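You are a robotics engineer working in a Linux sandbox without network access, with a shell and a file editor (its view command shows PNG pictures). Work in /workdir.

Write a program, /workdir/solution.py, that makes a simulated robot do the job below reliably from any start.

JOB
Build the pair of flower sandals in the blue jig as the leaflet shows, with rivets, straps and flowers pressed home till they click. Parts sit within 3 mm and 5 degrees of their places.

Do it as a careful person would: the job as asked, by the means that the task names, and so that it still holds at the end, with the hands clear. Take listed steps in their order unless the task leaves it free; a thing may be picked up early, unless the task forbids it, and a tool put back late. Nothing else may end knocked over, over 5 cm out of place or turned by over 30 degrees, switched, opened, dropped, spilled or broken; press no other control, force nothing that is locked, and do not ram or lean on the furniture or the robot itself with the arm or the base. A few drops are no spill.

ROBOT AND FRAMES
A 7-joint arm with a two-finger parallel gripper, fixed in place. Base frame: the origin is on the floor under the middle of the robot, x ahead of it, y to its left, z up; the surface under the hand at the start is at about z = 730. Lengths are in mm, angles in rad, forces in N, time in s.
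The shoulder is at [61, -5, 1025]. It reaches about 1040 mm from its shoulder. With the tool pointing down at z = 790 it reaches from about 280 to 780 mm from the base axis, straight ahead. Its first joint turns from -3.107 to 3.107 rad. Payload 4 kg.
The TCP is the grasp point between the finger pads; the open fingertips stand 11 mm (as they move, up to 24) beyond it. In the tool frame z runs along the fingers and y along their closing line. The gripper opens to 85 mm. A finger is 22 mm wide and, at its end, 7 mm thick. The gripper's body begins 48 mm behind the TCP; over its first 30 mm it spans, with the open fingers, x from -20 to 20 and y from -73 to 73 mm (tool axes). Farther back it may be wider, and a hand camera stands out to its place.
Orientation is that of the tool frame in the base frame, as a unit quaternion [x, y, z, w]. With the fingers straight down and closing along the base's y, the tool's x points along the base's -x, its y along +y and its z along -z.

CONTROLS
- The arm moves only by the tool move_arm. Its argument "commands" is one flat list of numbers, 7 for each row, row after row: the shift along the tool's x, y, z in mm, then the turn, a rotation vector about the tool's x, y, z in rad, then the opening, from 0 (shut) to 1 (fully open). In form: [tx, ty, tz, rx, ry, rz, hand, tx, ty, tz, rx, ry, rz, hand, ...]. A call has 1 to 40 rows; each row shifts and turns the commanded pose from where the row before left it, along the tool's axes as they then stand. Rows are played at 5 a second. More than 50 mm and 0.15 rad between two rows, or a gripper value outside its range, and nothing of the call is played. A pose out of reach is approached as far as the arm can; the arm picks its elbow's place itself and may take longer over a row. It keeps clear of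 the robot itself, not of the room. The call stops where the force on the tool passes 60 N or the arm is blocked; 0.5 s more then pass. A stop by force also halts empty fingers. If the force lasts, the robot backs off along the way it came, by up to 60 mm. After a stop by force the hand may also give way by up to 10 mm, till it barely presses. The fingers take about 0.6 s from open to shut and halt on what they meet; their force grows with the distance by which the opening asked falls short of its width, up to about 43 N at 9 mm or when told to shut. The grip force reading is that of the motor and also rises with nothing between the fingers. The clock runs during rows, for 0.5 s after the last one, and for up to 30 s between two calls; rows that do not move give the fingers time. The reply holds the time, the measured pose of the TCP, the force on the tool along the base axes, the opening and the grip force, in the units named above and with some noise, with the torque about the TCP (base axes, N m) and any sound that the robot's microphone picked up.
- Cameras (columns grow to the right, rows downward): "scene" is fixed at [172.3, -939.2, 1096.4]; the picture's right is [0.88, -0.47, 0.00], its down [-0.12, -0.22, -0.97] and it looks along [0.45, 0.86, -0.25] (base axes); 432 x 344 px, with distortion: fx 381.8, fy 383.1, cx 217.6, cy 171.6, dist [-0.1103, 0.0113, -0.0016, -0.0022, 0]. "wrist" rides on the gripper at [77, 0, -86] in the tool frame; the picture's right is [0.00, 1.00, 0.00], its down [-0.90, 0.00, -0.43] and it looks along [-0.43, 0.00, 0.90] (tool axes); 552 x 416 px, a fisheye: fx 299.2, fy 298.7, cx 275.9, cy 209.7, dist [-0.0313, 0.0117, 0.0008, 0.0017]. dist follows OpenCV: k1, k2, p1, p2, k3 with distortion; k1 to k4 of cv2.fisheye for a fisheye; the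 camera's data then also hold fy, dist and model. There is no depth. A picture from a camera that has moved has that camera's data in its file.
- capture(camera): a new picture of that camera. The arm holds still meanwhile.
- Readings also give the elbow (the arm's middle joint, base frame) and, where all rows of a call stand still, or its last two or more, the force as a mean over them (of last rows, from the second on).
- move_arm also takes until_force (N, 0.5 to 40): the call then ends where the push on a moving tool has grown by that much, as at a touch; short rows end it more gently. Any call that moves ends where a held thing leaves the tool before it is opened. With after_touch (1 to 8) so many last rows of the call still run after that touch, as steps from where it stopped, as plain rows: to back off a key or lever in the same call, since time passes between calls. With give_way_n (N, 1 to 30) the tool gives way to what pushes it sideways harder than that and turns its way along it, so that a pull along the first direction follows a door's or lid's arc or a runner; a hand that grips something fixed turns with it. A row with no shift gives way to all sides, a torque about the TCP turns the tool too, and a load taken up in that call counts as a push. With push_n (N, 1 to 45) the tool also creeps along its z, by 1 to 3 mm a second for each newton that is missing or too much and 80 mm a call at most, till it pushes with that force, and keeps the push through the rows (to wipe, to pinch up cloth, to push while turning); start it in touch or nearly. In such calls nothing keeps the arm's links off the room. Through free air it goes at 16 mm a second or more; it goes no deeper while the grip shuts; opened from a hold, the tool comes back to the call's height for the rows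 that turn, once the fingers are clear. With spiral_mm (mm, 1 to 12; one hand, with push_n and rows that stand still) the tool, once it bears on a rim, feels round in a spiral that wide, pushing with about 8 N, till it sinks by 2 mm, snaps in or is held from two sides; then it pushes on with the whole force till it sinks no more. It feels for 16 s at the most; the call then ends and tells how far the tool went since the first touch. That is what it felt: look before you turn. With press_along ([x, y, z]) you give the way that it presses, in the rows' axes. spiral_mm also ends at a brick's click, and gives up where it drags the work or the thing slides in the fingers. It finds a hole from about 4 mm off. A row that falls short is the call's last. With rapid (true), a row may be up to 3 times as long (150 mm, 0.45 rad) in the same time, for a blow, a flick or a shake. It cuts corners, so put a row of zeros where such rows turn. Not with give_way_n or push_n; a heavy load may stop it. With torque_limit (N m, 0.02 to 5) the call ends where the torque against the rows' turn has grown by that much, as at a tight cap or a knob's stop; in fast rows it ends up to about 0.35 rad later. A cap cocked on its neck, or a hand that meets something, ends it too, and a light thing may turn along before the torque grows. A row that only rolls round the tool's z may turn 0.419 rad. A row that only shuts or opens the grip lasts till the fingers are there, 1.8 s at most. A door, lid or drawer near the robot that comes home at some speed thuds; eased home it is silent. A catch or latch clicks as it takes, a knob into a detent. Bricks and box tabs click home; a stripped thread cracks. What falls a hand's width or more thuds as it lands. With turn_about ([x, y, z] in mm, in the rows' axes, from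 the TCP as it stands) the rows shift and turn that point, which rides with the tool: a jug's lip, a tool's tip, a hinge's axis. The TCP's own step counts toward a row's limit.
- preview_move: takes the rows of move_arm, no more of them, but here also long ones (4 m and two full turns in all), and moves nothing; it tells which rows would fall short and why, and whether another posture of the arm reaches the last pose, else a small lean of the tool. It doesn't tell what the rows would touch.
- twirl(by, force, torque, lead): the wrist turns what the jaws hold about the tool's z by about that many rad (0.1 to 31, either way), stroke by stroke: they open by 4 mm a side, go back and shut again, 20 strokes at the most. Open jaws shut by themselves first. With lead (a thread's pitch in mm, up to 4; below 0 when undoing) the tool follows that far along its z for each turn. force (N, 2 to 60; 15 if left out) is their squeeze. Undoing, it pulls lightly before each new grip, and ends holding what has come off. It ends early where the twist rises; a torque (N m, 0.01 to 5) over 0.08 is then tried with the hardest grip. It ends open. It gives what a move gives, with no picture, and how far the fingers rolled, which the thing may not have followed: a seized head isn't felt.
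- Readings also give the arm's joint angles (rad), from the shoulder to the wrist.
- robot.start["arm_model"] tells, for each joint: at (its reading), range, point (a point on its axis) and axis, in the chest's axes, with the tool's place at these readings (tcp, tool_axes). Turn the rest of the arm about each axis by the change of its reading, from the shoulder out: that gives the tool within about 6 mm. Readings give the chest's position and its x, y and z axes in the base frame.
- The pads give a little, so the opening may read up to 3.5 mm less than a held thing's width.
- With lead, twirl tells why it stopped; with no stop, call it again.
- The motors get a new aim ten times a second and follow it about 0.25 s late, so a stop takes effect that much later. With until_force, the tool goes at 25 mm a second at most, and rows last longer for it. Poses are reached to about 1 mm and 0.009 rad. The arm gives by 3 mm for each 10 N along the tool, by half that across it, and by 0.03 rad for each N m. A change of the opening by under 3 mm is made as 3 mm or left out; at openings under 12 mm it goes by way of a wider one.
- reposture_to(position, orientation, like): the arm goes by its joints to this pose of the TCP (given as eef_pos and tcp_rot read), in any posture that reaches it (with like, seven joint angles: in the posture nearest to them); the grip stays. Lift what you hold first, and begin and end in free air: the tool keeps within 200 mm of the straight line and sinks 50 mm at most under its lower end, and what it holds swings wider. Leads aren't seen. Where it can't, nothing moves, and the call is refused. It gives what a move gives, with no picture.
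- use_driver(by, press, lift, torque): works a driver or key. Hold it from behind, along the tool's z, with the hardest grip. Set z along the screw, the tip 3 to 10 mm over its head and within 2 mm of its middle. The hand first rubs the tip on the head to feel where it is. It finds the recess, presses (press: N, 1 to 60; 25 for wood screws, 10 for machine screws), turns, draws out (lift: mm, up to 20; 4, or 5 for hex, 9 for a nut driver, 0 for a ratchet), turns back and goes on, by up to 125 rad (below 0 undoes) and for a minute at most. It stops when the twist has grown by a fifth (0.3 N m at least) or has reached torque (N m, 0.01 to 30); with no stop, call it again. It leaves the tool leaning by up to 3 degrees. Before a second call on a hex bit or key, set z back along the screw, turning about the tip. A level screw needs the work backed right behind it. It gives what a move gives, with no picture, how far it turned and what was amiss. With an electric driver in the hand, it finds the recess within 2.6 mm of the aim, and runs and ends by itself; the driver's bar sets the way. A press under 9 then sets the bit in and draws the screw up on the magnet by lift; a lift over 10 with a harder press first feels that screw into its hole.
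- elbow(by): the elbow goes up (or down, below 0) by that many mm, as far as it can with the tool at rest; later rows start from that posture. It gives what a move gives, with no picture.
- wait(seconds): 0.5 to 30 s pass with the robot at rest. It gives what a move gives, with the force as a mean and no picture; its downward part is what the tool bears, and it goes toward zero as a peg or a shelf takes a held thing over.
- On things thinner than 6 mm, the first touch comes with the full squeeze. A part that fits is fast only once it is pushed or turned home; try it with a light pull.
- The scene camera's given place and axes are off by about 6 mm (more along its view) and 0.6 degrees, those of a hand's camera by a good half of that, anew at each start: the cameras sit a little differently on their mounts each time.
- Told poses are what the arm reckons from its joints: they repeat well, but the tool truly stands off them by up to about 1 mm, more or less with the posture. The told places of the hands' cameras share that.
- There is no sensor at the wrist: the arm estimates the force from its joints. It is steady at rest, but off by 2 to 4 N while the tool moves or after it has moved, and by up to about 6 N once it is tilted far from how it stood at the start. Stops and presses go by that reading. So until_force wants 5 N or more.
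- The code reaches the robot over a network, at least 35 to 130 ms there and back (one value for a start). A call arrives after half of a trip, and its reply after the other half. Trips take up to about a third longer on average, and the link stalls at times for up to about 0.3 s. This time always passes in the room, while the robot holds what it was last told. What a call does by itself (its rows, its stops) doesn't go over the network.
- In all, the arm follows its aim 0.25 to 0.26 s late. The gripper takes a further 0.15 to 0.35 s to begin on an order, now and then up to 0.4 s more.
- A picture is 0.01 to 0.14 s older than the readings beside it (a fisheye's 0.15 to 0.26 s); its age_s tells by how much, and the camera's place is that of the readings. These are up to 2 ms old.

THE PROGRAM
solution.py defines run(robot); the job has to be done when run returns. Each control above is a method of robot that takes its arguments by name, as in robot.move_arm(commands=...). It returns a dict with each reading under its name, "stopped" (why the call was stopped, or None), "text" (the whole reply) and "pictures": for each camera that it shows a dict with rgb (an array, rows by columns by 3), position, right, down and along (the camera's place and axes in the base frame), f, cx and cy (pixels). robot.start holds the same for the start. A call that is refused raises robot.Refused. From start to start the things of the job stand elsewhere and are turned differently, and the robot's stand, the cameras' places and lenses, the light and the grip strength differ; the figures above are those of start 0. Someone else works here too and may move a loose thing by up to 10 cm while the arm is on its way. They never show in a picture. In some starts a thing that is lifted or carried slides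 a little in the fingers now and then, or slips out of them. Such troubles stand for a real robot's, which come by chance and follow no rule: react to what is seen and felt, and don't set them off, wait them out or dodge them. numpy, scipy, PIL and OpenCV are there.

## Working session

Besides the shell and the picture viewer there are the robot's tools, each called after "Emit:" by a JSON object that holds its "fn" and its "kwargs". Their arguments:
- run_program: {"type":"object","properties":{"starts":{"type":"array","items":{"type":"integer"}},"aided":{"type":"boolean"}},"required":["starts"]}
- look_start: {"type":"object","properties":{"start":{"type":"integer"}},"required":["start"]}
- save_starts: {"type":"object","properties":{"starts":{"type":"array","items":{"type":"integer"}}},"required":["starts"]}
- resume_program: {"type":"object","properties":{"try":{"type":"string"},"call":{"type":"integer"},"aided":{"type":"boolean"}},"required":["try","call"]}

Start 0 reads:
time: 0.0
eef_pos: [450.8, -87.8, 1062.5]
tcp_rot: [0.002, 1.0, 0.001, -0.002]
force: [0.0, 0.0, 0.0]
moment: [0.0, 0.0, 0.0]
gripper_width: 85.2
gripper_force: 0.1
joint angles: [0.133, 0.229, 0.459, 1.562, -0.103, 1.377, -2.81]
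elbow: [157.9, 7.0, 1434.2]
chest position: [0.1, -0.0, 1024.6]
chest axes: [[1.0, 0.0, 0.0], [0.0, 1.0, 0.0], [0.0, 0.0, 1.0]]
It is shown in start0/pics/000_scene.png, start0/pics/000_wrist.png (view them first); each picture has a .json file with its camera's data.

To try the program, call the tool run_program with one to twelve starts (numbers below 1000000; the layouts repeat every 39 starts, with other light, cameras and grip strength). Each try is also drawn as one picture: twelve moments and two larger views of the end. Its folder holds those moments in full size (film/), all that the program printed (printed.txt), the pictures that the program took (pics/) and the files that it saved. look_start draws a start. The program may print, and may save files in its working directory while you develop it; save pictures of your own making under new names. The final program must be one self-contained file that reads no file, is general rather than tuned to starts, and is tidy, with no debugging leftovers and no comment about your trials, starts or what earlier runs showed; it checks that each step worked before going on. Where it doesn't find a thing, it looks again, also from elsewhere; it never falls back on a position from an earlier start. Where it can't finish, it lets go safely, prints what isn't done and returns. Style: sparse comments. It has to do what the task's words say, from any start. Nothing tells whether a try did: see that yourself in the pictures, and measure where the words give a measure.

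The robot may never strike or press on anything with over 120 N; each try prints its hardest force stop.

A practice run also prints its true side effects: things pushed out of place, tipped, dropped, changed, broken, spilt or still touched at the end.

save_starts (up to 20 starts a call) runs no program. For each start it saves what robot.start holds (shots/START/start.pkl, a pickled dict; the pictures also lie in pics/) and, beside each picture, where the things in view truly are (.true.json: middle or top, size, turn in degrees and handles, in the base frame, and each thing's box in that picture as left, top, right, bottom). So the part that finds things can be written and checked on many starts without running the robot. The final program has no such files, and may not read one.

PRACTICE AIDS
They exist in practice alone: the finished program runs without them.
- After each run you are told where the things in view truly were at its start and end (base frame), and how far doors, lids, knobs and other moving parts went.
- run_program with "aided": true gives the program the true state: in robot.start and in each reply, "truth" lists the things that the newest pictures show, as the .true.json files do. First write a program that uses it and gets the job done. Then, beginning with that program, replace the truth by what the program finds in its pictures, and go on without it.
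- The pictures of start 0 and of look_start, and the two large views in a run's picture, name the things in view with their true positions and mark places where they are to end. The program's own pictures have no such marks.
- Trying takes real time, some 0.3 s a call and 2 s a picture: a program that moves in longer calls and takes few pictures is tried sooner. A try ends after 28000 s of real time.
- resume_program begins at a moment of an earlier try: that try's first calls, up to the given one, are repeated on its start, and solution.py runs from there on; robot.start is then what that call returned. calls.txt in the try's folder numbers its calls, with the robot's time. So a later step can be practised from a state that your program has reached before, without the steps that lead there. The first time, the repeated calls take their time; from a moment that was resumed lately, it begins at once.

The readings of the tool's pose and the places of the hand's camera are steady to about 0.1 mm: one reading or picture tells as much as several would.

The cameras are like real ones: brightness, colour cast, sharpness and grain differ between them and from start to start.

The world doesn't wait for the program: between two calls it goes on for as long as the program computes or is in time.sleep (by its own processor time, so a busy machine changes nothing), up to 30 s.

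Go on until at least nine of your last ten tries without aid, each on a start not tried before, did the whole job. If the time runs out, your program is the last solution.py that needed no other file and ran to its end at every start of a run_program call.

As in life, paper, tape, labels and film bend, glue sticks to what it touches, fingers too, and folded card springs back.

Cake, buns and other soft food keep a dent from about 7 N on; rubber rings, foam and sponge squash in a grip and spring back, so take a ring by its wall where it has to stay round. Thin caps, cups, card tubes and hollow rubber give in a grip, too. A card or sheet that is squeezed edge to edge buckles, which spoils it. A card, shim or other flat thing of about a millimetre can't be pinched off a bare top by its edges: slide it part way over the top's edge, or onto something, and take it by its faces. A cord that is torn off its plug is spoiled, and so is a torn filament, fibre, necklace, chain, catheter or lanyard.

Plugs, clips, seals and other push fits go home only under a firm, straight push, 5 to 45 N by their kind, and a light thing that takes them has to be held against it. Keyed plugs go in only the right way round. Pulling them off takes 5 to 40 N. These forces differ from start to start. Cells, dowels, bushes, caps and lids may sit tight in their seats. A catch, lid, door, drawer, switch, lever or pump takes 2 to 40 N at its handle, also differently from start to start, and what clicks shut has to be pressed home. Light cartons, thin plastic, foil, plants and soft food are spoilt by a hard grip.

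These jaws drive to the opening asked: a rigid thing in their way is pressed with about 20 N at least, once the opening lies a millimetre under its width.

```bash
cd /workdir; ls -laR . | head -60; cat start0/pics/*.json; nproc; python3 -c "import cv2, numpy, scipy; print(cv2.__version__, numpy.__version__, scipy.__version__)"
```

```text
.:
total 16
drwxr-xr-x  4 agent agent 4096 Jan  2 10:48 .
drwxr-xr-x 22 root  root  4096 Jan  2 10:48 ..
drwxr-xr-x  2 agent agent 4096 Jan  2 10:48 pics
drwxr-xr-x  3 agent agent 4096 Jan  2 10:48 start0

./pics:
total 8
drwxr-xr-x 2 agent agent 4096 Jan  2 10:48 .
drwxr-xr-x 4 agent agent 4096 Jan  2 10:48 ..

./start0:
total 12
drwxr-xr-x 3 agent agent 4096 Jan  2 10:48 .
drwxr-xr-x 4 agent agent 4096 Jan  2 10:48 ..
drwxr-xr-x 2 agent agent 4096 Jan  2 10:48 pics

./start0/pics:
total 544
drwxr-xr-x 2 agent agent   4096 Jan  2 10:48 .
drwxr-xr-x 3 agent agent   4096 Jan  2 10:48 ..
-rw-r--r-- 1 agent agent    276 Jan  1  1970 000_scene.json
-rw-r--r-- 1 agent agent 234231 Jan  1  1970 000_scene.png
-rw-r--r-- 1 agent agent    267 Jan  1  1970 000_wrist.json
-rw-r--r-- 1 agent agent 302421 Jan  1  1970 000_wrist.png
{"position": [172.3, -939.2, 1096.4], "right": [0.8839, -0.4677, 0.0], "down": [-0.118, -0.2229, -0.9677], "along": [0.4526, 0.8553, -0.2522], "f": 381.8, "cx": 217.6, "cy": 171.6, "fy": 383.1, "dist": [-0.1103, 0.0113, -0.0016, -0.0022, 0], "model": "radial", "age_s": 0.049}{"position": [374.3, -86.6, 1149.1], "right": [0.0022, 1.0, -0.0001], "down": [0.904, -0.002, 0.4275], "along": [0.4275, -0.001, -0.904], "f": 299.2, "cx": 275.9, "cy": 209.7, "fy": 298.7, "dist": [-0.0313, 0.0117, 0.0008, 0.0017], "model": "fisheye", "age_s": 0.171}2
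4.12.0 2.3.5 1.16.1
```

View /workdir/start0/pics/000_scene.png

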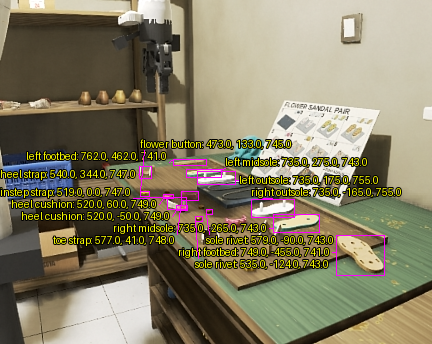

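View /workdir/start0/pics/000_wrist.png

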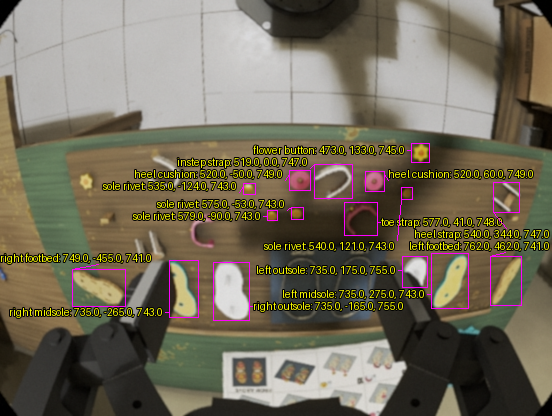

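Emit:
{"fn": "save_starts", "kwargs": {"starts": [0,1,2,3,4,5,6,7,8,9,10,11,12,13,14,15,16,17,18,19]}}

```text
shots/0: start.pkl, pics/000_scene.true.json, pics/000_wrist.true.json
shots/1: start.pkl, pics/000_scene.true.json, pics/000_wrist.true.json
shots/2: start.pkl, pics/000_scene.true.json, pics/000_wrist.true.json
shots/3: start.pkl, pics/000_scene.true.json, pics/000_wrist.true.json
shots/4: start.pkl, pics/000_scene.true.json, pics/000_wrist.true.json
shots/5: start.pkl, pics/000_scene.true.json, pics/000_wrist.true.json
shots/6: start.pkl, pics/000_scene.true.json, pics/000_wrist.true.json
shots/7: start.pkl, pics/000_scene.true.json, pics/000_wrist.true.json
shots/8: start.pkl, pics/000_scene.true.json, pics/000_wrist.true.json
shots/9: start.pkl, pics/000_scene.true.json, pics/000_wrist.true.json
shots/10: start.pkl, pics/000_scene.true.json, pics/000_wrist.true.json
shots/11: start.pkl, pics/000_scene.true.json, pics/000_wrist.true.json
shots/12: start.pkl, pics/000_scene.true.json, pics/000_wrist.true.json
shots/13: start.pkl, pics/000_scene.true.json, pics/000_wrist.true.json
shots/14: start.pkl, pics/000_scene.true.json, pics/000_wrist.true.json
shots/15: start.pkl, pics/000_scene.true.json, pics/000_wrist.true.json
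shots/16: start.pkl, pics/000_scene.true.json, pics/000_wrist.true.json
shots/17: start.pkl, pics/000_scene.true.json, pics/000_wrist.true.json
shots/18: start.pkl, pics/000_scene.true.json, pics/000_wrist.true.json
shots/19: start.pkl, pics/000_scene.true.json, pics/000_wrist.true.json
```

Emit:
{"fn": "look_start", "kwargs": {"start": 1}}

```text
time: 0.0
eef_pos: [386.9, -261.8, 1087.1]
tcp_rot: [-0.001, 1.0, 0.0, 0.0]
force: [0.0, 0.0, 0.0]
moment: [0.0, 0.0, 0.0]
gripper_width: 85.3
gripper_force: 0.2
joint angles: [-0.463, 0.255, 0.288, 1.436, -0.072, 1.461, -2.389]
elbow: [153.9, -53.0, 1431.1]
chest position: [0.1, 0.2, 1024.9]
chest axes: [[1.0, 0.0, 0.0], [0.0, 1.0, 0.0], [0.0, 0.0, 1.0]]
pictures: runs/002_start1/pics/000_scene.png, runs/002_start1/pics/000_wrist.png
```

```bash
cd /workdir; cat shots/0/pics/000_wrist.true.json; echo; cat shots/0/pics/000_scene.true.json; echo; python3 -c "
import pickle
d=pickle.load(open('shots/0/start.pkl','rb'))
for k,v in d.items():
    if k!='pictures': print(k,v)
print({k:(v if k!='rgb' else v.shape) for k,v in d['pictures']['wrist'].items()})
"; ls shots/0/pics
```

```text
{"time_s": 0.0, "things": [{"name": "left outsole", "centre": [735.0, 175.0, 755.0], "size": [61.0, 133.0, 32.0], "yaw": -90.0, "tilt": 0, "foot_top_z": [739.0, 771.0], "box": [402, 256, 427, 287]}, {"name": "left midsole", "centre": [735.0, 275.0, 743.0], "size": [61.0, 133.0, 8.0], "yaw": -90.0, "tilt": 0, "foot_top_z": [739.0, 747.0], "box": [431, 253, 468, 308]}, {"name": "left footbed", "centre": [762.0, 462.0, 741.0], "size": [61.0, 133.0, 8.0], "yaw": 85.0, "tilt": 12, "foot_top_z": [729.0, 752.0], "box": [490, 256, 521, 305]}, {"name": "heel cushion", "centre": [520.0, 60.0, 749.0], "size": [29.0, 29.0, 4.0], "yaw": -90.0, "tilt": 0, "foot_top_z":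 [747.0, 751.0], "box": [365, 171, 384, 191]}, {"name": "right outsole", "centre": [735.0, -165.0, 755.0], "size": [61.0, 133.0, 32.0], "yaw": -90.0, "tilt": 0, "foot_top_z": [739.0, 771.0], "box": [213, 262, 249, 320]}, {"name": "right midsole", "centre": [735.0, -265.0, 743.0], "size": [61.0, 133.0, 8.0], "yaw": -90.0, "tilt": 0, "foot_top_z": [739.0, 747.0], "box": [169, 260, 198, 317]}, {"name": "right footbed", "centre": [749.0, -455.0, 741.0], "size": [61.0, 133.0, 8.0], "yaw": -17.0, "tilt": 7, "foot_top_z": [729.0, 754.0], "box": [72, 269, 125, 306]}, {"name": "heel cushion", "centre": [520.0, -50.0, 749.0], "size": [29.0, 29.0, 4.0], "yaw": -90.0, "tilt": 0, "foot_top_z": [747.0, 751.0], "box": [289, 170, 310, 190]}, {"name": "sole rivet", "centre": [579.0, -90.0, 743.0], "size": [16.0, 16.0, 8.0], "yaw": 145.0, "tilt": 0, "foot_top_z": [739.0, 747.0], "box": [267, 210, 277, 220]}, {"name": "sole rivet", "centre": [575.0, -53.0, 743.0], "size": [16.0, 16.0, 8.0], "yaw": -44.0, "tilt": 0, "foot_top_z": [739.0, 747.0], "box": [291, 207, 303, 219]}, {"name": "toe strap", "centre": [577.0, 41.0, 748.0], "size": [49.0, 20.0, 38.0], "yaw": -43.0, "tilt": 86, "foot_top_z": [737.0, 759.0], "box": [344, 202, 377, 235]}, {"name": "flower button", "centre": [473.0, 133.0, 745.0], "size": [25.0, 25.0, 12.0], "yaw": 155.0, "tilt": 0, "foot_top_z": [739.0, 751.0], "box": [411, 143, 429, 162]}, {"name": "instep strap", "centre": [519.0, 0.0, 747.0], "size": [38.0, 18.0, 47.0], "yaw": -146.0, "tilt": 87, "foot_top_z": [737.0, 757.0], "box": [314, 164, 352, 198]}, {"name": "heel strap", "centre": [540.0, 344.0, 747.0], "size": [38.0, 34.0, 40.0], "yaw": 154.0, "tilt": 50, "foot_top_z": [722.0, 773.0], "box": [493, 182, 519, 212]}, {"name": "sole rivet", "centre": [540.0, 121.0,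 743.0], "size": [16.0, 16.0, 8.0], "yaw": 92.0, "tilt": 0, "foot_top_z": [739.0, 747.0], "box": [401, 187, 412, 199]}, {"name": "sole rivet", "centre": [535.0, -124.0, 743.0], "size": [16.0, 16.0, 8.0], "yaw": -11.0, "tilt": 0, "foot_top_z": [739.0, 747.0], "box": [243, 183, 255, 194]}]}
{"time_s": 0.0, "things": [{"name": "left outsole", "centre": [735.0, 175.0, 755.0], "size": [61.0, 133.0, 32.0], "yaw": -90.0, "tilt": 0, "foot_top_z": [739.0, 771.0], "box": [197, 171, 235, 184]}, {"name": "left midsole", "centre": [735.0, 275.0, 743.0], "size": [61.0, 133.0, 8.0], "yaw": -90.0, "tilt": 0, "foot_top_z": [739.0, 747.0], "box": [186, 169, 221, 177]}, {"name": "left footbed", "centre": [762.0, 462.0, 741.0], "size": [61.0, 133.0, 8.0], "yaw": 85.0, "tilt": 12, "foot_top_z": [729.0, 752.0], "box": [173, 159, 206, 165]}, {"name": "heel cushion", "centre": [520.0, 60.0, 749.0], "size": [29.0, 29.0, 4.0], "yaw": -90.0, "tilt": 0, "foot_top_z": [747.0, 751.0], "box": [163, 194, 173, 198]}, {"name": "right outsole", "centre": [735.0, -165.0, 755.0], "size": [61.0, 133.0, 32.0], "yaw": -90.0, "tilt": 0, "foot_top_z": [739.0, 771.0], "box": [251, 199, 294, 217]}, {"name": "right midsole", "centre": [735.0, -265.0, 743.0], "size": [61.0, 133.0, 8.0], "yaw": -90.0, "tilt": 0, "foot_top_z": [739.0, 747.0], "box": [273, 214, 319, 232]}, {"name": "right footbed", "centre": [749.0, -455.0, 741.0], "size": [61.0, 133.0, 8.0], "yaw": -17.0, "tilt": 7, "foot_top_z": [729.0, 754.0], "box": [336, 235, 384, 275]}, {"name": "heel cushion", "centre": [520.0, -50.0, 749.0], "size": [29.0, 29.0, 4.0], "yaw": -90.0, "tilt": 0, "foot_top_z": [747.0, 751.0], "box": [176, 205, 187, 210]}, {"name": "sole rivet", "centre": [579.0, -90.0, 743.0], "size": [16.0, 16.0, 8.0], "yaw": 145.0, "tilt": 0, "foot_top_z":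 [739.0, 747.0], "box": [206, 209, 212, 214]}, {"name": "sole rivet", "centre": [575.0, -53.0, 743.0], "size": [16.0, 16.0, 8.0], "yaw": -44.0, "tilt": 0, "foot_top_z": [739.0, 747.0]}, {"name": "toe strap", "centre": [577.0, 41.0, 748.0], "size": [49.0, 20.0, 38.0], "yaw": -43.0, "tilt": 86, "foot_top_z": [737.0, 759.0], "box": [181, 191, 198, 200]}, {"name": "flower button", "centre": [473.0, 133.0, 745.0], "size": [25.0, 25.0, 12.0], "yaw": 155.0, "tilt": 0, "foot_top_z": [739.0, 751.0], "box": [140, 191, 149, 196]}, {"name": "instep strap", "centre": [519.0, 0.0, 747.0], "size": [38.0, 18.0, 47.0], "yaw": -146.0, "tilt": 87, "foot_top_z": [737.0, 757.0], "box": [167, 197, 186, 209]}, {"name": "heel strap", "centre": [540.0, 344.0, 747.0], "size": [38.0, 34.0, 40.0], "yaw": 154.0, "tilt": 50, "foot_top_z": [722.0, 773.0], "box": [139, 166, 151, 178]}, {"name": "sole rivet", "centre": [540.0, 121.0, 743.0], "size": [16.0, 16.0, 8.0], "yaw": 92.0, "tilt": 0, "foot_top_z": [739.0, 747.0]}, {"name": "sole rivet", "centre": [535.0, -124.0, 743.0], "size": [16.0, 16.0, 8.0], "yaw": -11.0, "tilt": 0, "foot_top_z": [739.0, 747.0], "box": [195, 216, 202, 221]}]}
stopped None
text time: 0.0
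eef_pos: [450.8, -87.8, 1062.5]
tcp_rot: [0.002, 1.0, 0.001, -0.002]
force: [0.0, 0.0, 0.0]
moment: [0.0, 0.0, 0.0]
gripper_width: 85.2
gripper_force: 0.1
joint angles: [0.133, 0.229, 0.459, 1.562, -0.103, 1.377, -2.81]
elbow: [157.9, 7.0, 1434.2]
chest position: [0.1, -0.0, 1024.6]
chest axes: [[1.0, 0.0, 0.0], [0.0, 1.0, 0.0], [0.0, 0.0, 1.0]]
time 0.0
eef_pos [450.8, -87.8, 1062.5]
tcp_rot [0.002, 1.0, 0.001, -0.002]
force [0.0, 0.0, 0.0]
moment [0.0, 0.0, 0.0]
gripper_width 85.2
gripper_force 0.1
joint angles [0.133, 0.229, 0.459, 1.562, -0.103, 1.377, -2.81]
elbow [157.9, 7.0, 1434.2]
chest position [0.1, -0.0, 1024.6]
chest axes [[1.0, 0.0, 0.0], [0.0, 1.0, 0.0], [0.0, 0.0, 1.0]]
arm_model {'at': [0.13317, 0.22934, 0.45867, 1.56155, -0.1028, 1.37741, -2.80928], 'range': [[-3.05433, 3.05433], [-2.19911, 2.19911], [-3.05433, 3.05433], [0.03491, 2.53073], [-3.05433, 3.05433], [-2.04204, 2.04204], [-3.05433, 3.05433]], 'point': [[60.0, 0.0, -128.4], [60.7, -5.3, 0.0], [109.0, -5.3, 204.9], [158.3, 7.1, 409.1], [353.4, -54.1, 367.8], [451.5, -88.1, 347.2], [451.1, -87.8, 179.7]], 'axis': [[0.0, 0.0, 1.0], [-0.1328, 0.9911, 0.0], [-0.2253, -0.0302, -0.9738], [0.3083, 0.9459, -0.1007], [-0.9263, 0.3226, 0.1949], [0.3289, 0.9444, 0.0], [0.0026, -0.0009, 1.0]], 'slides': [False, False, False, False, False, False, False], 'tcp': [450.8, -87.7, 37.7], 'tool_axes': [[-1.0, 0.0029, 0.0026], [0.0029, 1.0, 0.0009], [-0.0026, 0.0009, -1.0]]}
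{'position': array([ 374.3,  -86.6, 1149.1]), 'right': array([ 2.2e-03,  1.0e+00, -1.0e-04]), 'down': array([ 0.904 , -0.002 ,  0.4275]), 'along': array([ 0.4275, -0.001 , -0.904 ]), 'f': 299.2, 'cx': 275.9, 'cy': 209.7, 'fy': 298.7, 'dist': array([-0.0313,  0.0117,  0.0008,  0.0017]), 'model': 'fisheye', 'age_s': 0.171, 'rgb': (416, 552, 3)}
000_scene.json
000_scene.png
000_scene.true.json
000_wrist.json
000_wrist.png
000_wrist.true.json
```

View /workdir/runs/002_start1/pics/000_wrist.png

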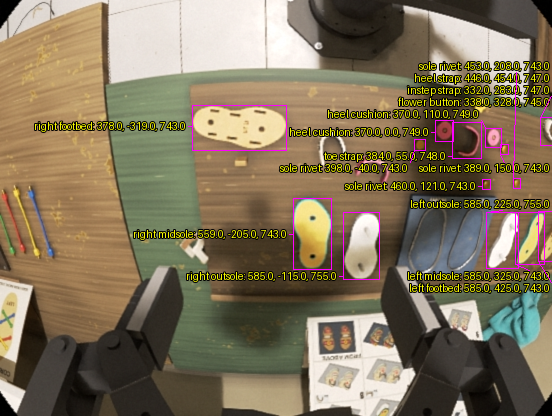

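View /workdir/runs/002_start1/pics/000_scene.png

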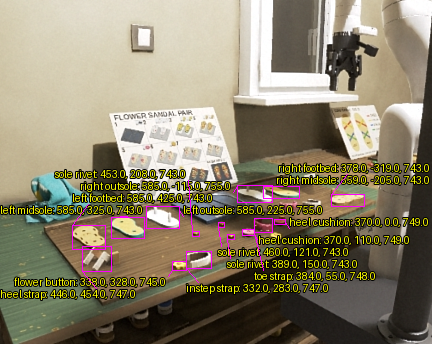

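```bash
cd /workdir; mkdir -p v; cat > tab.py <<'E'
import json,sys,pickle
for s in sys.argv[1:]:
    d=pickle.load(open(f'shots/{s}/start.pkl','rb'))
    print('==',s,d['eef_pos'],d['tcp_rot'],d['pictures']['scene']['position'])
    seen={}
    for c in('wrist','scene'):
        for t in json.load(open(f'shots/{s}/pics/000_{c}.true.json'))['things']:
            seen[(t['name'],tuple(t.get('centre',t.get('top',[]))))]=t
    for k,t in sorted(seen.items()):
        print('  ',t['name'],t.get('centre'),t['size'],'yaw',t['yaw'],'tilt',t['tilt'],{a:b for a,b in t.items() if a not in('name','centre','size','yaw','tilt','box')})
E
python3 tab.py 1 2 3 4 5 6
python3 -c "
from PIL import Image
for s in (0,2):
  a=Image.open(f'shots/{s}/pics/000_wrist.png'); a.resize((1656,1248),Image.LANCZOS).save(f'v/w{s}.png')
a=Image.open('shots/0/pics/000_scene.png'); a.resize((1296,1032),Image.LANCZOS).save('v/s0.png')
"
```

```text
== 1 [386.9, -261.8, 1087.1] [-0.001, 1.0, 0.0, 0.0] [-251.7  688.7 1106.6]
   flower button [338.0, 328.0, 745.0] [25.0, 25.0, 12.0] yaw 97.0 tilt 0 {'foot_top_z': [739.0, 751.0]}
   heel cushion [370.0, 0.0, 749.0] [29.0, 29.0, 4.0] yaw -90.0 tilt 0 {'foot_top_z': [747.0, 751.0]}
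   heel cushion [370.0, 110.0, 749.0] [29.0, 29.0, 4.0] yaw -90.0 tilt 0 {'foot_top_z': [747.0, 751.0]}
   heel strap [446.0, 454.0, 747.0] [38.0, 34.0, 40.0] yaw 14.0 tilt 50 {'foot_top_z': [722.0, 773.0]}
   instep strap [332.0, 283.0, 747.0] [38.0, 18.0, 47.0] yaw -19.0 tilt 87 {'foot_top_z': [737.0, 757.0]}
   left footbed [585.0, 425.0, 743.0] [61.0, 133.0, 8.0] yaw -90.0 tilt 0 {'foot_top_z': [739.0, 747.0]}
   left midsole [585.0, 325.0, 743.0] [61.0, 133.0, 8.0] yaw -90.0 tilt 0 {'foot_top_z': [739.0, 747.0]}
   left outsole [585.0, 225.0, 755.0] [61.0, 133.0, 32.0] yaw -90.0 tilt 0 {'foot_top_z': [739.0, 771.0]}
   right footbed [378.0, -319.0, 743.0] [61.0, 133.0, 8.0] yaw -10.0 tilt 0 {'foot_top_z': [739.0, 747.0]}
   right midsole [559.0, -205.0, 743.0] [61.0, 133.0, 8.0] yaw 93.0 tilt 0 {'foot_top_z': [739.0, 747.0]}
   right outsole [585.0, -115.0, 755.0] [61.0, 133.0, 32.0] yaw -90.0 tilt 0 {'foot_top_z': [739.0, 771.0]}
   sole rivet [389.0, 150.0, 743.0] [16.0, 16.0, 8.0] yaw 78.0 tilt 0 {'foot_top_z': [739.0, 747.0]}
   sole rivet [398.0, -40.0, 743.0] [16.0, 16.0, 8.0] yaw -33.0 tilt 0 {'foot_top_z': [739.0, 747.0]}
   sole rivet [453.0, 208.0, 743.0] [16.0, 16.0, 8.0] yaw -158.0 tilt 0 {'foot_top_z': [739.0, 747.0]}
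   sole rivet [460.0, 121.0, 743.0] [16.0, 16.0, 8.0] yaw -176.0 tilt 0 {'foot_top_z': [739.0, 747.0]}
   toe strap [384.0, 55.0, 748.0] [49.0, 20.0, 38.0] yaw 170.0 tilt 86 {'foot_top_z': [737.0, 759.0]}
== 2 [410.4, 157.8, 1014.3] [0.002, 1.0, 0.001, -0.002] [ 116.9 -948.9 1143.8]
   flower button [309.0, -104.0, 741.0] [25.0, 25.0, 12.0] yaw -153.0 tilt 59 {'foot_top_z': [725.0, 757.0]}
   heel cushion [370.0, -50.0, 749.0] [29.0, 29.0, 4.0] yaw -90.0 tilt 0 {'foot_top_z': [747.0, 751.0]}
   heel cushion [370.0, 60.0, 749.0] [29.0, 29.0, 4.0] yaw -90.0 tilt 0 {'foot_top_z': [747.0, 751.0]}
   heel strap [412.0, 416.0, 747.0] [38.0, 34.0, 40.0] yaw -123.0 tilt 50 {'foot_top_z': [722.0, 773.0]}
   instep strap [386.0, 272.0, 747.0] [38.0, 18.0, 47.0] yaw 20.0 tilt 87 {'foot_top_z': [737.0, 757.0]}
   left footbed [609.0, 390.0, 743.0] [61.0, 133.0, 8.0] yaw 4.0 tilt 0 {'foot_top_z': [739.0, 747.0]}
   left midsole [585.0, 275.0, 743.0] [61.0, 133.0, 8.0] yaw -90.0 tilt 0 {'foot_top_z': [739.0, 747.0]}
   left outsole [585.0, 175.0, 755.0] [61.0, 133.0, 32.0] yaw -90.0 tilt 0 {'foot_top_z': [739.0, 771.0]}
   right footbed [535.0, -454.0, 741.0] [61.0, 133.0, 8.0] yaw -31.0 tilt 7 {'foot_top_z': [728.0, 754.0]}
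   right midsole [538.0, -266.0, 743.0] [61.0, 133.0, 8.0] yaw 113.0 tilt 0 {'foot_top_z': [739.0, 747.0]}
   right outsole [585.0, -165.0, 755.0] [61.0, 133.0, 32.0] yaw -90.0 tilt 0 {'foot_top_z': [739.0, 771.0]}
   sole rivet [430.0, -75.0, 743.0] [16.0, 16.0, 8.0] yaw -90.0 tilt 0 {'foot_top_z': [739.0, 747.0]}
   sole rivet [443.0, 69.0, 743.0] [16.0, 16.0, 8.0] yaw -16.0 tilt 0 {'foot_top_z': [739.0, 747.0]}
   sole rivet [469.0, -186.0, 743.0] [16.0, 16.0, 8.0] yaw 99.0 tilt 0 {'foot_top_z': [739.0, 747.0]}
   sole rivet [471.0, 137.0, 743.0] [16.0, 16.0, 8.0] yaw 53.0 tilt 0 {'foot_top_z': [739.0, 747.0]}
   toe strap [401.0, 127.0, 748.0] [49.0, 20.0, 38.0] yaw -5.0 tilt 86 {'foot_top_z': [737.0, 759.0]}
== 3 [458.2, 291.8, 1062.2] [0.0, 1.0, 0.0, 0.0] [  38.3  814.6 1078. ]
   flower button [547.0, 308.0, 745.0] [25.0, 25.0, 12.0] yaw -155.0 tilt 0 {'foot_top_z': [739.0, 751.0]}
   heel cushion [470.0, 0.0, 749.0] [29.0, 29.0, 4.0] yaw -90.0 tilt 0 {'foot_top_z': [747.0, 751.0]}
   heel cushion [470.0, 110.0, 749.0] [29.0, 29.0, 4.0] yaw -90.0 tilt 0 {'foot_top_z': [747.0, 751.0]}
   heel strap [677.0, 431.0, 747.0] [38.0, 34.0, 40.0] yaw -169.0 tilt 50 {'foot_top_z': [722.0, 773.0]}
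   instep strap [420.0, 301.0, 747.0] [38.0, 18.0, 47.0] yaw -35.0 tilt 87 {'foot_top_z': [737.0, 757.0]}
   left footbed [466.0, 418.0, 743.0] [61.0, 133.0, 8.0] yaw -175.0 tilt 0 {'foot_top_z': [739.0, 747.0]}
   left midsole [685.0, 325.0, 743.0] [61.0, 133.0, 8.0] yaw -90.0 tilt 0 {'foot_top_z': [739.0, 747.0]}
   left outsole [685.0, 225.0, 755.0] [61.0, 133.0, 32.0] yaw -90.0 tilt 0 {'foot_top_z': [739.0, 771.0]}
   right footbed [599.0, -399.0, 741.0] [61.0, 133.0, 8.0] yaw 77.0 tilt 13 {'foot_top_z': [727.0, 755.0]}
   right midsole [685.0, -215.0, 743.0] [61.0, 133.0, 8.0] yaw -90.0 tilt 0 {'foot_top_z': [739.0, 747.0]}
   right outsole [685.0, -115.0, 755.0] [61.0, 133.0, 32.0] yaw -90.0 tilt 0 {'foot_top_z': [739.0, 771.0]}
   sole rivet [501.0, 191.0, 743.0] [16.0, 16.0, 8.0] yaw -89.0 tilt 0 {'foot_top_z': [739.0, 747.0]}
   sole rivet [549.0, 84.0, 743.0] [16.0, 16.0, 8.0] yaw -130.0 tilt 0 {'foot_top_z': [739.0, 747.0]}
   sole rivet [592.0, -121.0, 743.0] [16.0, 16.0, 8.0] yaw 132.0 tilt 0 {'foot_top_z': [739.0, 747.0]}
   sole rivet [594.0, 264.0, 743.0] [16.0, 16.0, 8.0] yaw -152.0 tilt 0 {'foot_top_z': [739.0, 747.0]}
   toe strap [545.0, 172.0, 748.0] [49.0, 20.0, 38.0] yaw -62.0 tilt 86 {'foot_top_z': [737.0, 759.0]}
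== 4 [436.9, 143.4, 1041.0] [0.001, 1.0, 0.0, 0.0] [ 155.5 -736.5 1238.2]
   flower button [434.0, 258.0, 745.0] [25.0, 25.0, 12.0] yaw -177.0 tilt 0 {'foot_top_z': [739.0, 751.0]}
   heel cushion [470.0, 100.0, 749.0] [29.0, 29.0, 4.0] yaw -90.0 tilt 0 {'foot_top_z': [747.0, 751.0]}
   heel cushion [470.0, 210.0, 749.0] [29.0, 29.0, 4.0] yaw -90.0 tilt 0 {'foot_top_z': [747.0, 751.0]}
   heel strap [557.0, 503.0, 747.0] [38.0, 34.0, 40.0] yaw 104.0 tilt 50 {'foot_top_z': [722.0, 773.0]}
   instep strap [439.0, 359.0, 747.0] [38.0, 18.0, 47.0] yaw 161.0 tilt 87 {'foot_top_z': [737.0, 757.0]}
   left footbed [650.0, 604.0, 742.0] [61.0, 133.0, 8.0] yaw -150.0 tilt 8 {'foot_top_z': [728.0, 757.0]}
   left midsole [706.0, 409.0, 743.0] [61.0, 133.0, 8.0] yaw -89.0 tilt 0 {'foot_top_z': [739.0, 747.0]}
   left outsole [685.0, 325.0, 755.0] [61.0, 133.0, 32.0] yaw -90.0 tilt 0 {'foot_top_z': [739.0, 771.0]}
   right footbed [591.0, -295.0, 742.0] [61.0, 133.0, 8.0] yaw 14.0 tilt 7 {'foot_top_z': [729.0, 756.0]}
   right midsole [685.0, -115.0, 743.0] [61.0, 133.0, 8.0] yaw -90.0 tilt 0 {'foot_top_z': [739.0, 747.0]}
   right outsole [685.0, -15.0, 755.0] [61.0, 133.0, 32.0] yaw -90.0 tilt 0 {'foot_top_z': [739.0, 771.0]}
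   sole rivet [484.0, -35.0, 743.0] [16.0, 16.0, 8.0] yaw -105.0 tilt 0 {'foot_top_z': [739.0, 747.0]}
   sole rivet [487.0, 28.0, 743.0] [16.0, 16.0, 8.0] yaw 3.0 tilt 0 {'foot_top_z': [739.0, 747.0]}
   sole rivet [516.0, 183.0, 743.0] [16.0, 16.0, 8.0] yaw 56.0 tilt 0 {'foot_top_z': [739.0, 747.0]}
   sole rivet [517.0, 299.0, 743.0] [16.0, 16.0, 8.0] yaw 106.0 tilt 0 {'foot_top_z': [739.0, 747.0]}
   toe strap [575.0, 354.0, 748.0] [49.0, 20.0, 38.0] yaw 35.0 tilt 86 {'foot_top_z': [737.0, 759.0]}
== 5 [473.8, 30.5, 1062.0] [0.0, 1.0, 0.0, 0.001] [  59.8  920.4 1191.7]
   flower button [396.0, 325.0, 745.0] [25.0, 25.0, 12.0] yaw -83.0 tilt 0 {'foot_top_z': [739.0, 751.0]}
   heel cushion [420.0, 50.0, 749.0] [29.0, 29.0, 4.0] yaw -90.0 tilt 0 {'foot_top_z': [747.0, 751.0]}
   heel cushion [420.0, 160.0, 749.0] [29.0, 29.0, 4.0] yaw -90.0 tilt 0 {'foot_top_z': [747.0, 751.0]}
   heel strap [404.0, 471.0, 747.0] [38.0, 34.0, 40.0] yaw 174.0 tilt 50 {'foot_top_z': [722.0, 773.0]}
   instep strap [486.0, 372.0, 747.0] [38.0, 18.0, 47.0] yaw -52.0 tilt 87 {'foot_top_z': [737.0, 757.0]}
   left footbed [622.0, 497.0, 743.0] [61.0, 133.0, 8.0] yaw -162.0 tilt 0 {'foot_top_z': [739.0, 747.0]}
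   left midsole [635.0, 375.0, 743.0] [61.0, 133.0, 8.0] yaw -90.0 tilt 0 {'foot_top_z': [739.0, 747.0]}
   left outsole [635.0, 275.0, 755.0] [61.0, 133.0, 32.0] yaw -90.0 tilt 0 {'foot_top_z': [739.0, 771.0]}
   right footbed [565.0, -357.0, 741.0] [61.0, 133.0, 8.0] yaw -172.0 tilt 6 {'foot_top_z': [729.0, 753.0]}
   right midsole [635.0, -165.0, 743.0] [61.0, 133.0, 8.0] yaw -90.0 tilt 0 {'foot_top_z': [739.0, 747.0]}
   right outsole [635.0, -65.0, 755.0] [61.0, 133.0, 32.0] yaw -90.0 tilt 0 {'foot_top_z': [739.0, 771.0]}
   sole rivet [438.0, 114.0, 743.0] [16.0, 16.0, 8.0] yaw 28.0 tilt 0 {'foot_top_z': [739.0, 747.0]}
   sole rivet [458.0, 193.0, 743.0] [16.0, 16.0, 8.0] yaw -87.0 tilt 0 {'foot_top_z': [739.0, 747.0]}
   sole rivet [462.0, 267.0, 743.0] [16.0, 16.0, 8.0] yaw 98.0 tilt 0 {'foot_top_z': [739.0, 747.0]}
   sole rivet [510.0, 58.0, 743.0] [16.0, 16.0, 8.0] yaw 75.0 tilt 0 {'foot_top_z': [739.0, 747.0]}
   toe strap [505.0, 275.0, 758.0] [49.0, 20.0, 38.0] yaw -90.0 tilt 0 {'foot_top_z': [739.0, 777.0]}
== 6 [388.6, -221.0, 994.3] [0.0, 1.0, 0.001, 0.0] [ 207.6 -880.4 1140.5]
   flower button [466.0, 283.0, 745.0] [25.0, 25.0, 12.0] yaw 155.0 tilt 0 {'foot_top_z': [739.0, 751.0]}
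   heel cushion [420.0, 0.0, 749.0] [29.0, 29.0, 4.0] yaw -90.0 tilt 0 {'foot_top_z': [747.0, 751.0]}
   heel cushion [420.0, 110.0, 749.0] [29.0, 29.0, 4.0] yaw -90.0 tilt 0 {'foot_top_z': [747.0, 751.0]}
   heel strap [489.0, 409.0, 759.0] [38.0, 34.0, 40.0] yaw 158.0 tilt 0 {'foot_top_z': [739.0, 779.0]}
   instep strap [408.0, 316.0, 747.0] [38.0, 18.0, 47.0] yaw 68.0 tilt 87 {'foot_top_z': [737.0, 757.0]}
   left footbed [597.0, 490.0, 743.0] [61.0, 133.0, 8.0] yaw -14.0 tilt 0 {'foot_top_z': [739.0, 747.0]}
   left midsole [635.0, 325.0, 743.0] [61.0, 133.0, 8.0] yaw -90.0 tilt 0 {'foot_top_z': [739.0, 747.0]}
   left outsole [635.0, 225.0, 755.0] [61.0, 133.0, 32.0] yaw -90.0 tilt 0 {'foot_top_z': [739.0, 771.0]}
   right footbed [623.0, -387.0, 743.0] [61.0, 133.0, 8.0] yaw 60.0 tilt 0 {'foot_top_z': [739.0, 747.0]}
   right midsole [635.0, -215.0, 743.0] [61.0, 133.0, 8.0] yaw -90.0 tilt 0 {'foot_top_z': [739.0, 747.0]}
   right outsole [635.0, -115.0, 755.0] [61.0, 133.0, 32.0] yaw -90.0 tilt 0 {'foot_top_z': [739.0, 771.0]}
   sole rivet [427.0, 70.0, 743.0] [16.0, 16.0, 8.0] yaw -115.0 tilt 0 {'foot_top_z': [739.0, 747.0]}
   sole rivet [471.0, -10.0, 743.0] [16.0, 16.0, 8.0] yaw -120.0 tilt 0 {'foot_top_z': [739.0, 747.0]}
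   sole rivet [473.0, -152.0, 743.0] [16.0, 16.0, 8.0] yaw 3.0 tilt 0 {'foot_top_z': [739.0, 747.0]}
   sole rivet [489.0, 149.0, 743.0] [16.0, 16.0, 8.0] yaw -69.0 tilt 0 {'foot_top_z': [739.0, 747.0]}
   toe strap [505.0, 225.0, 758.0] [49.0, 20.0, 38.0] yaw -90.0 tilt 0 {'foot_top_z': [739.0, 777.0]}
```

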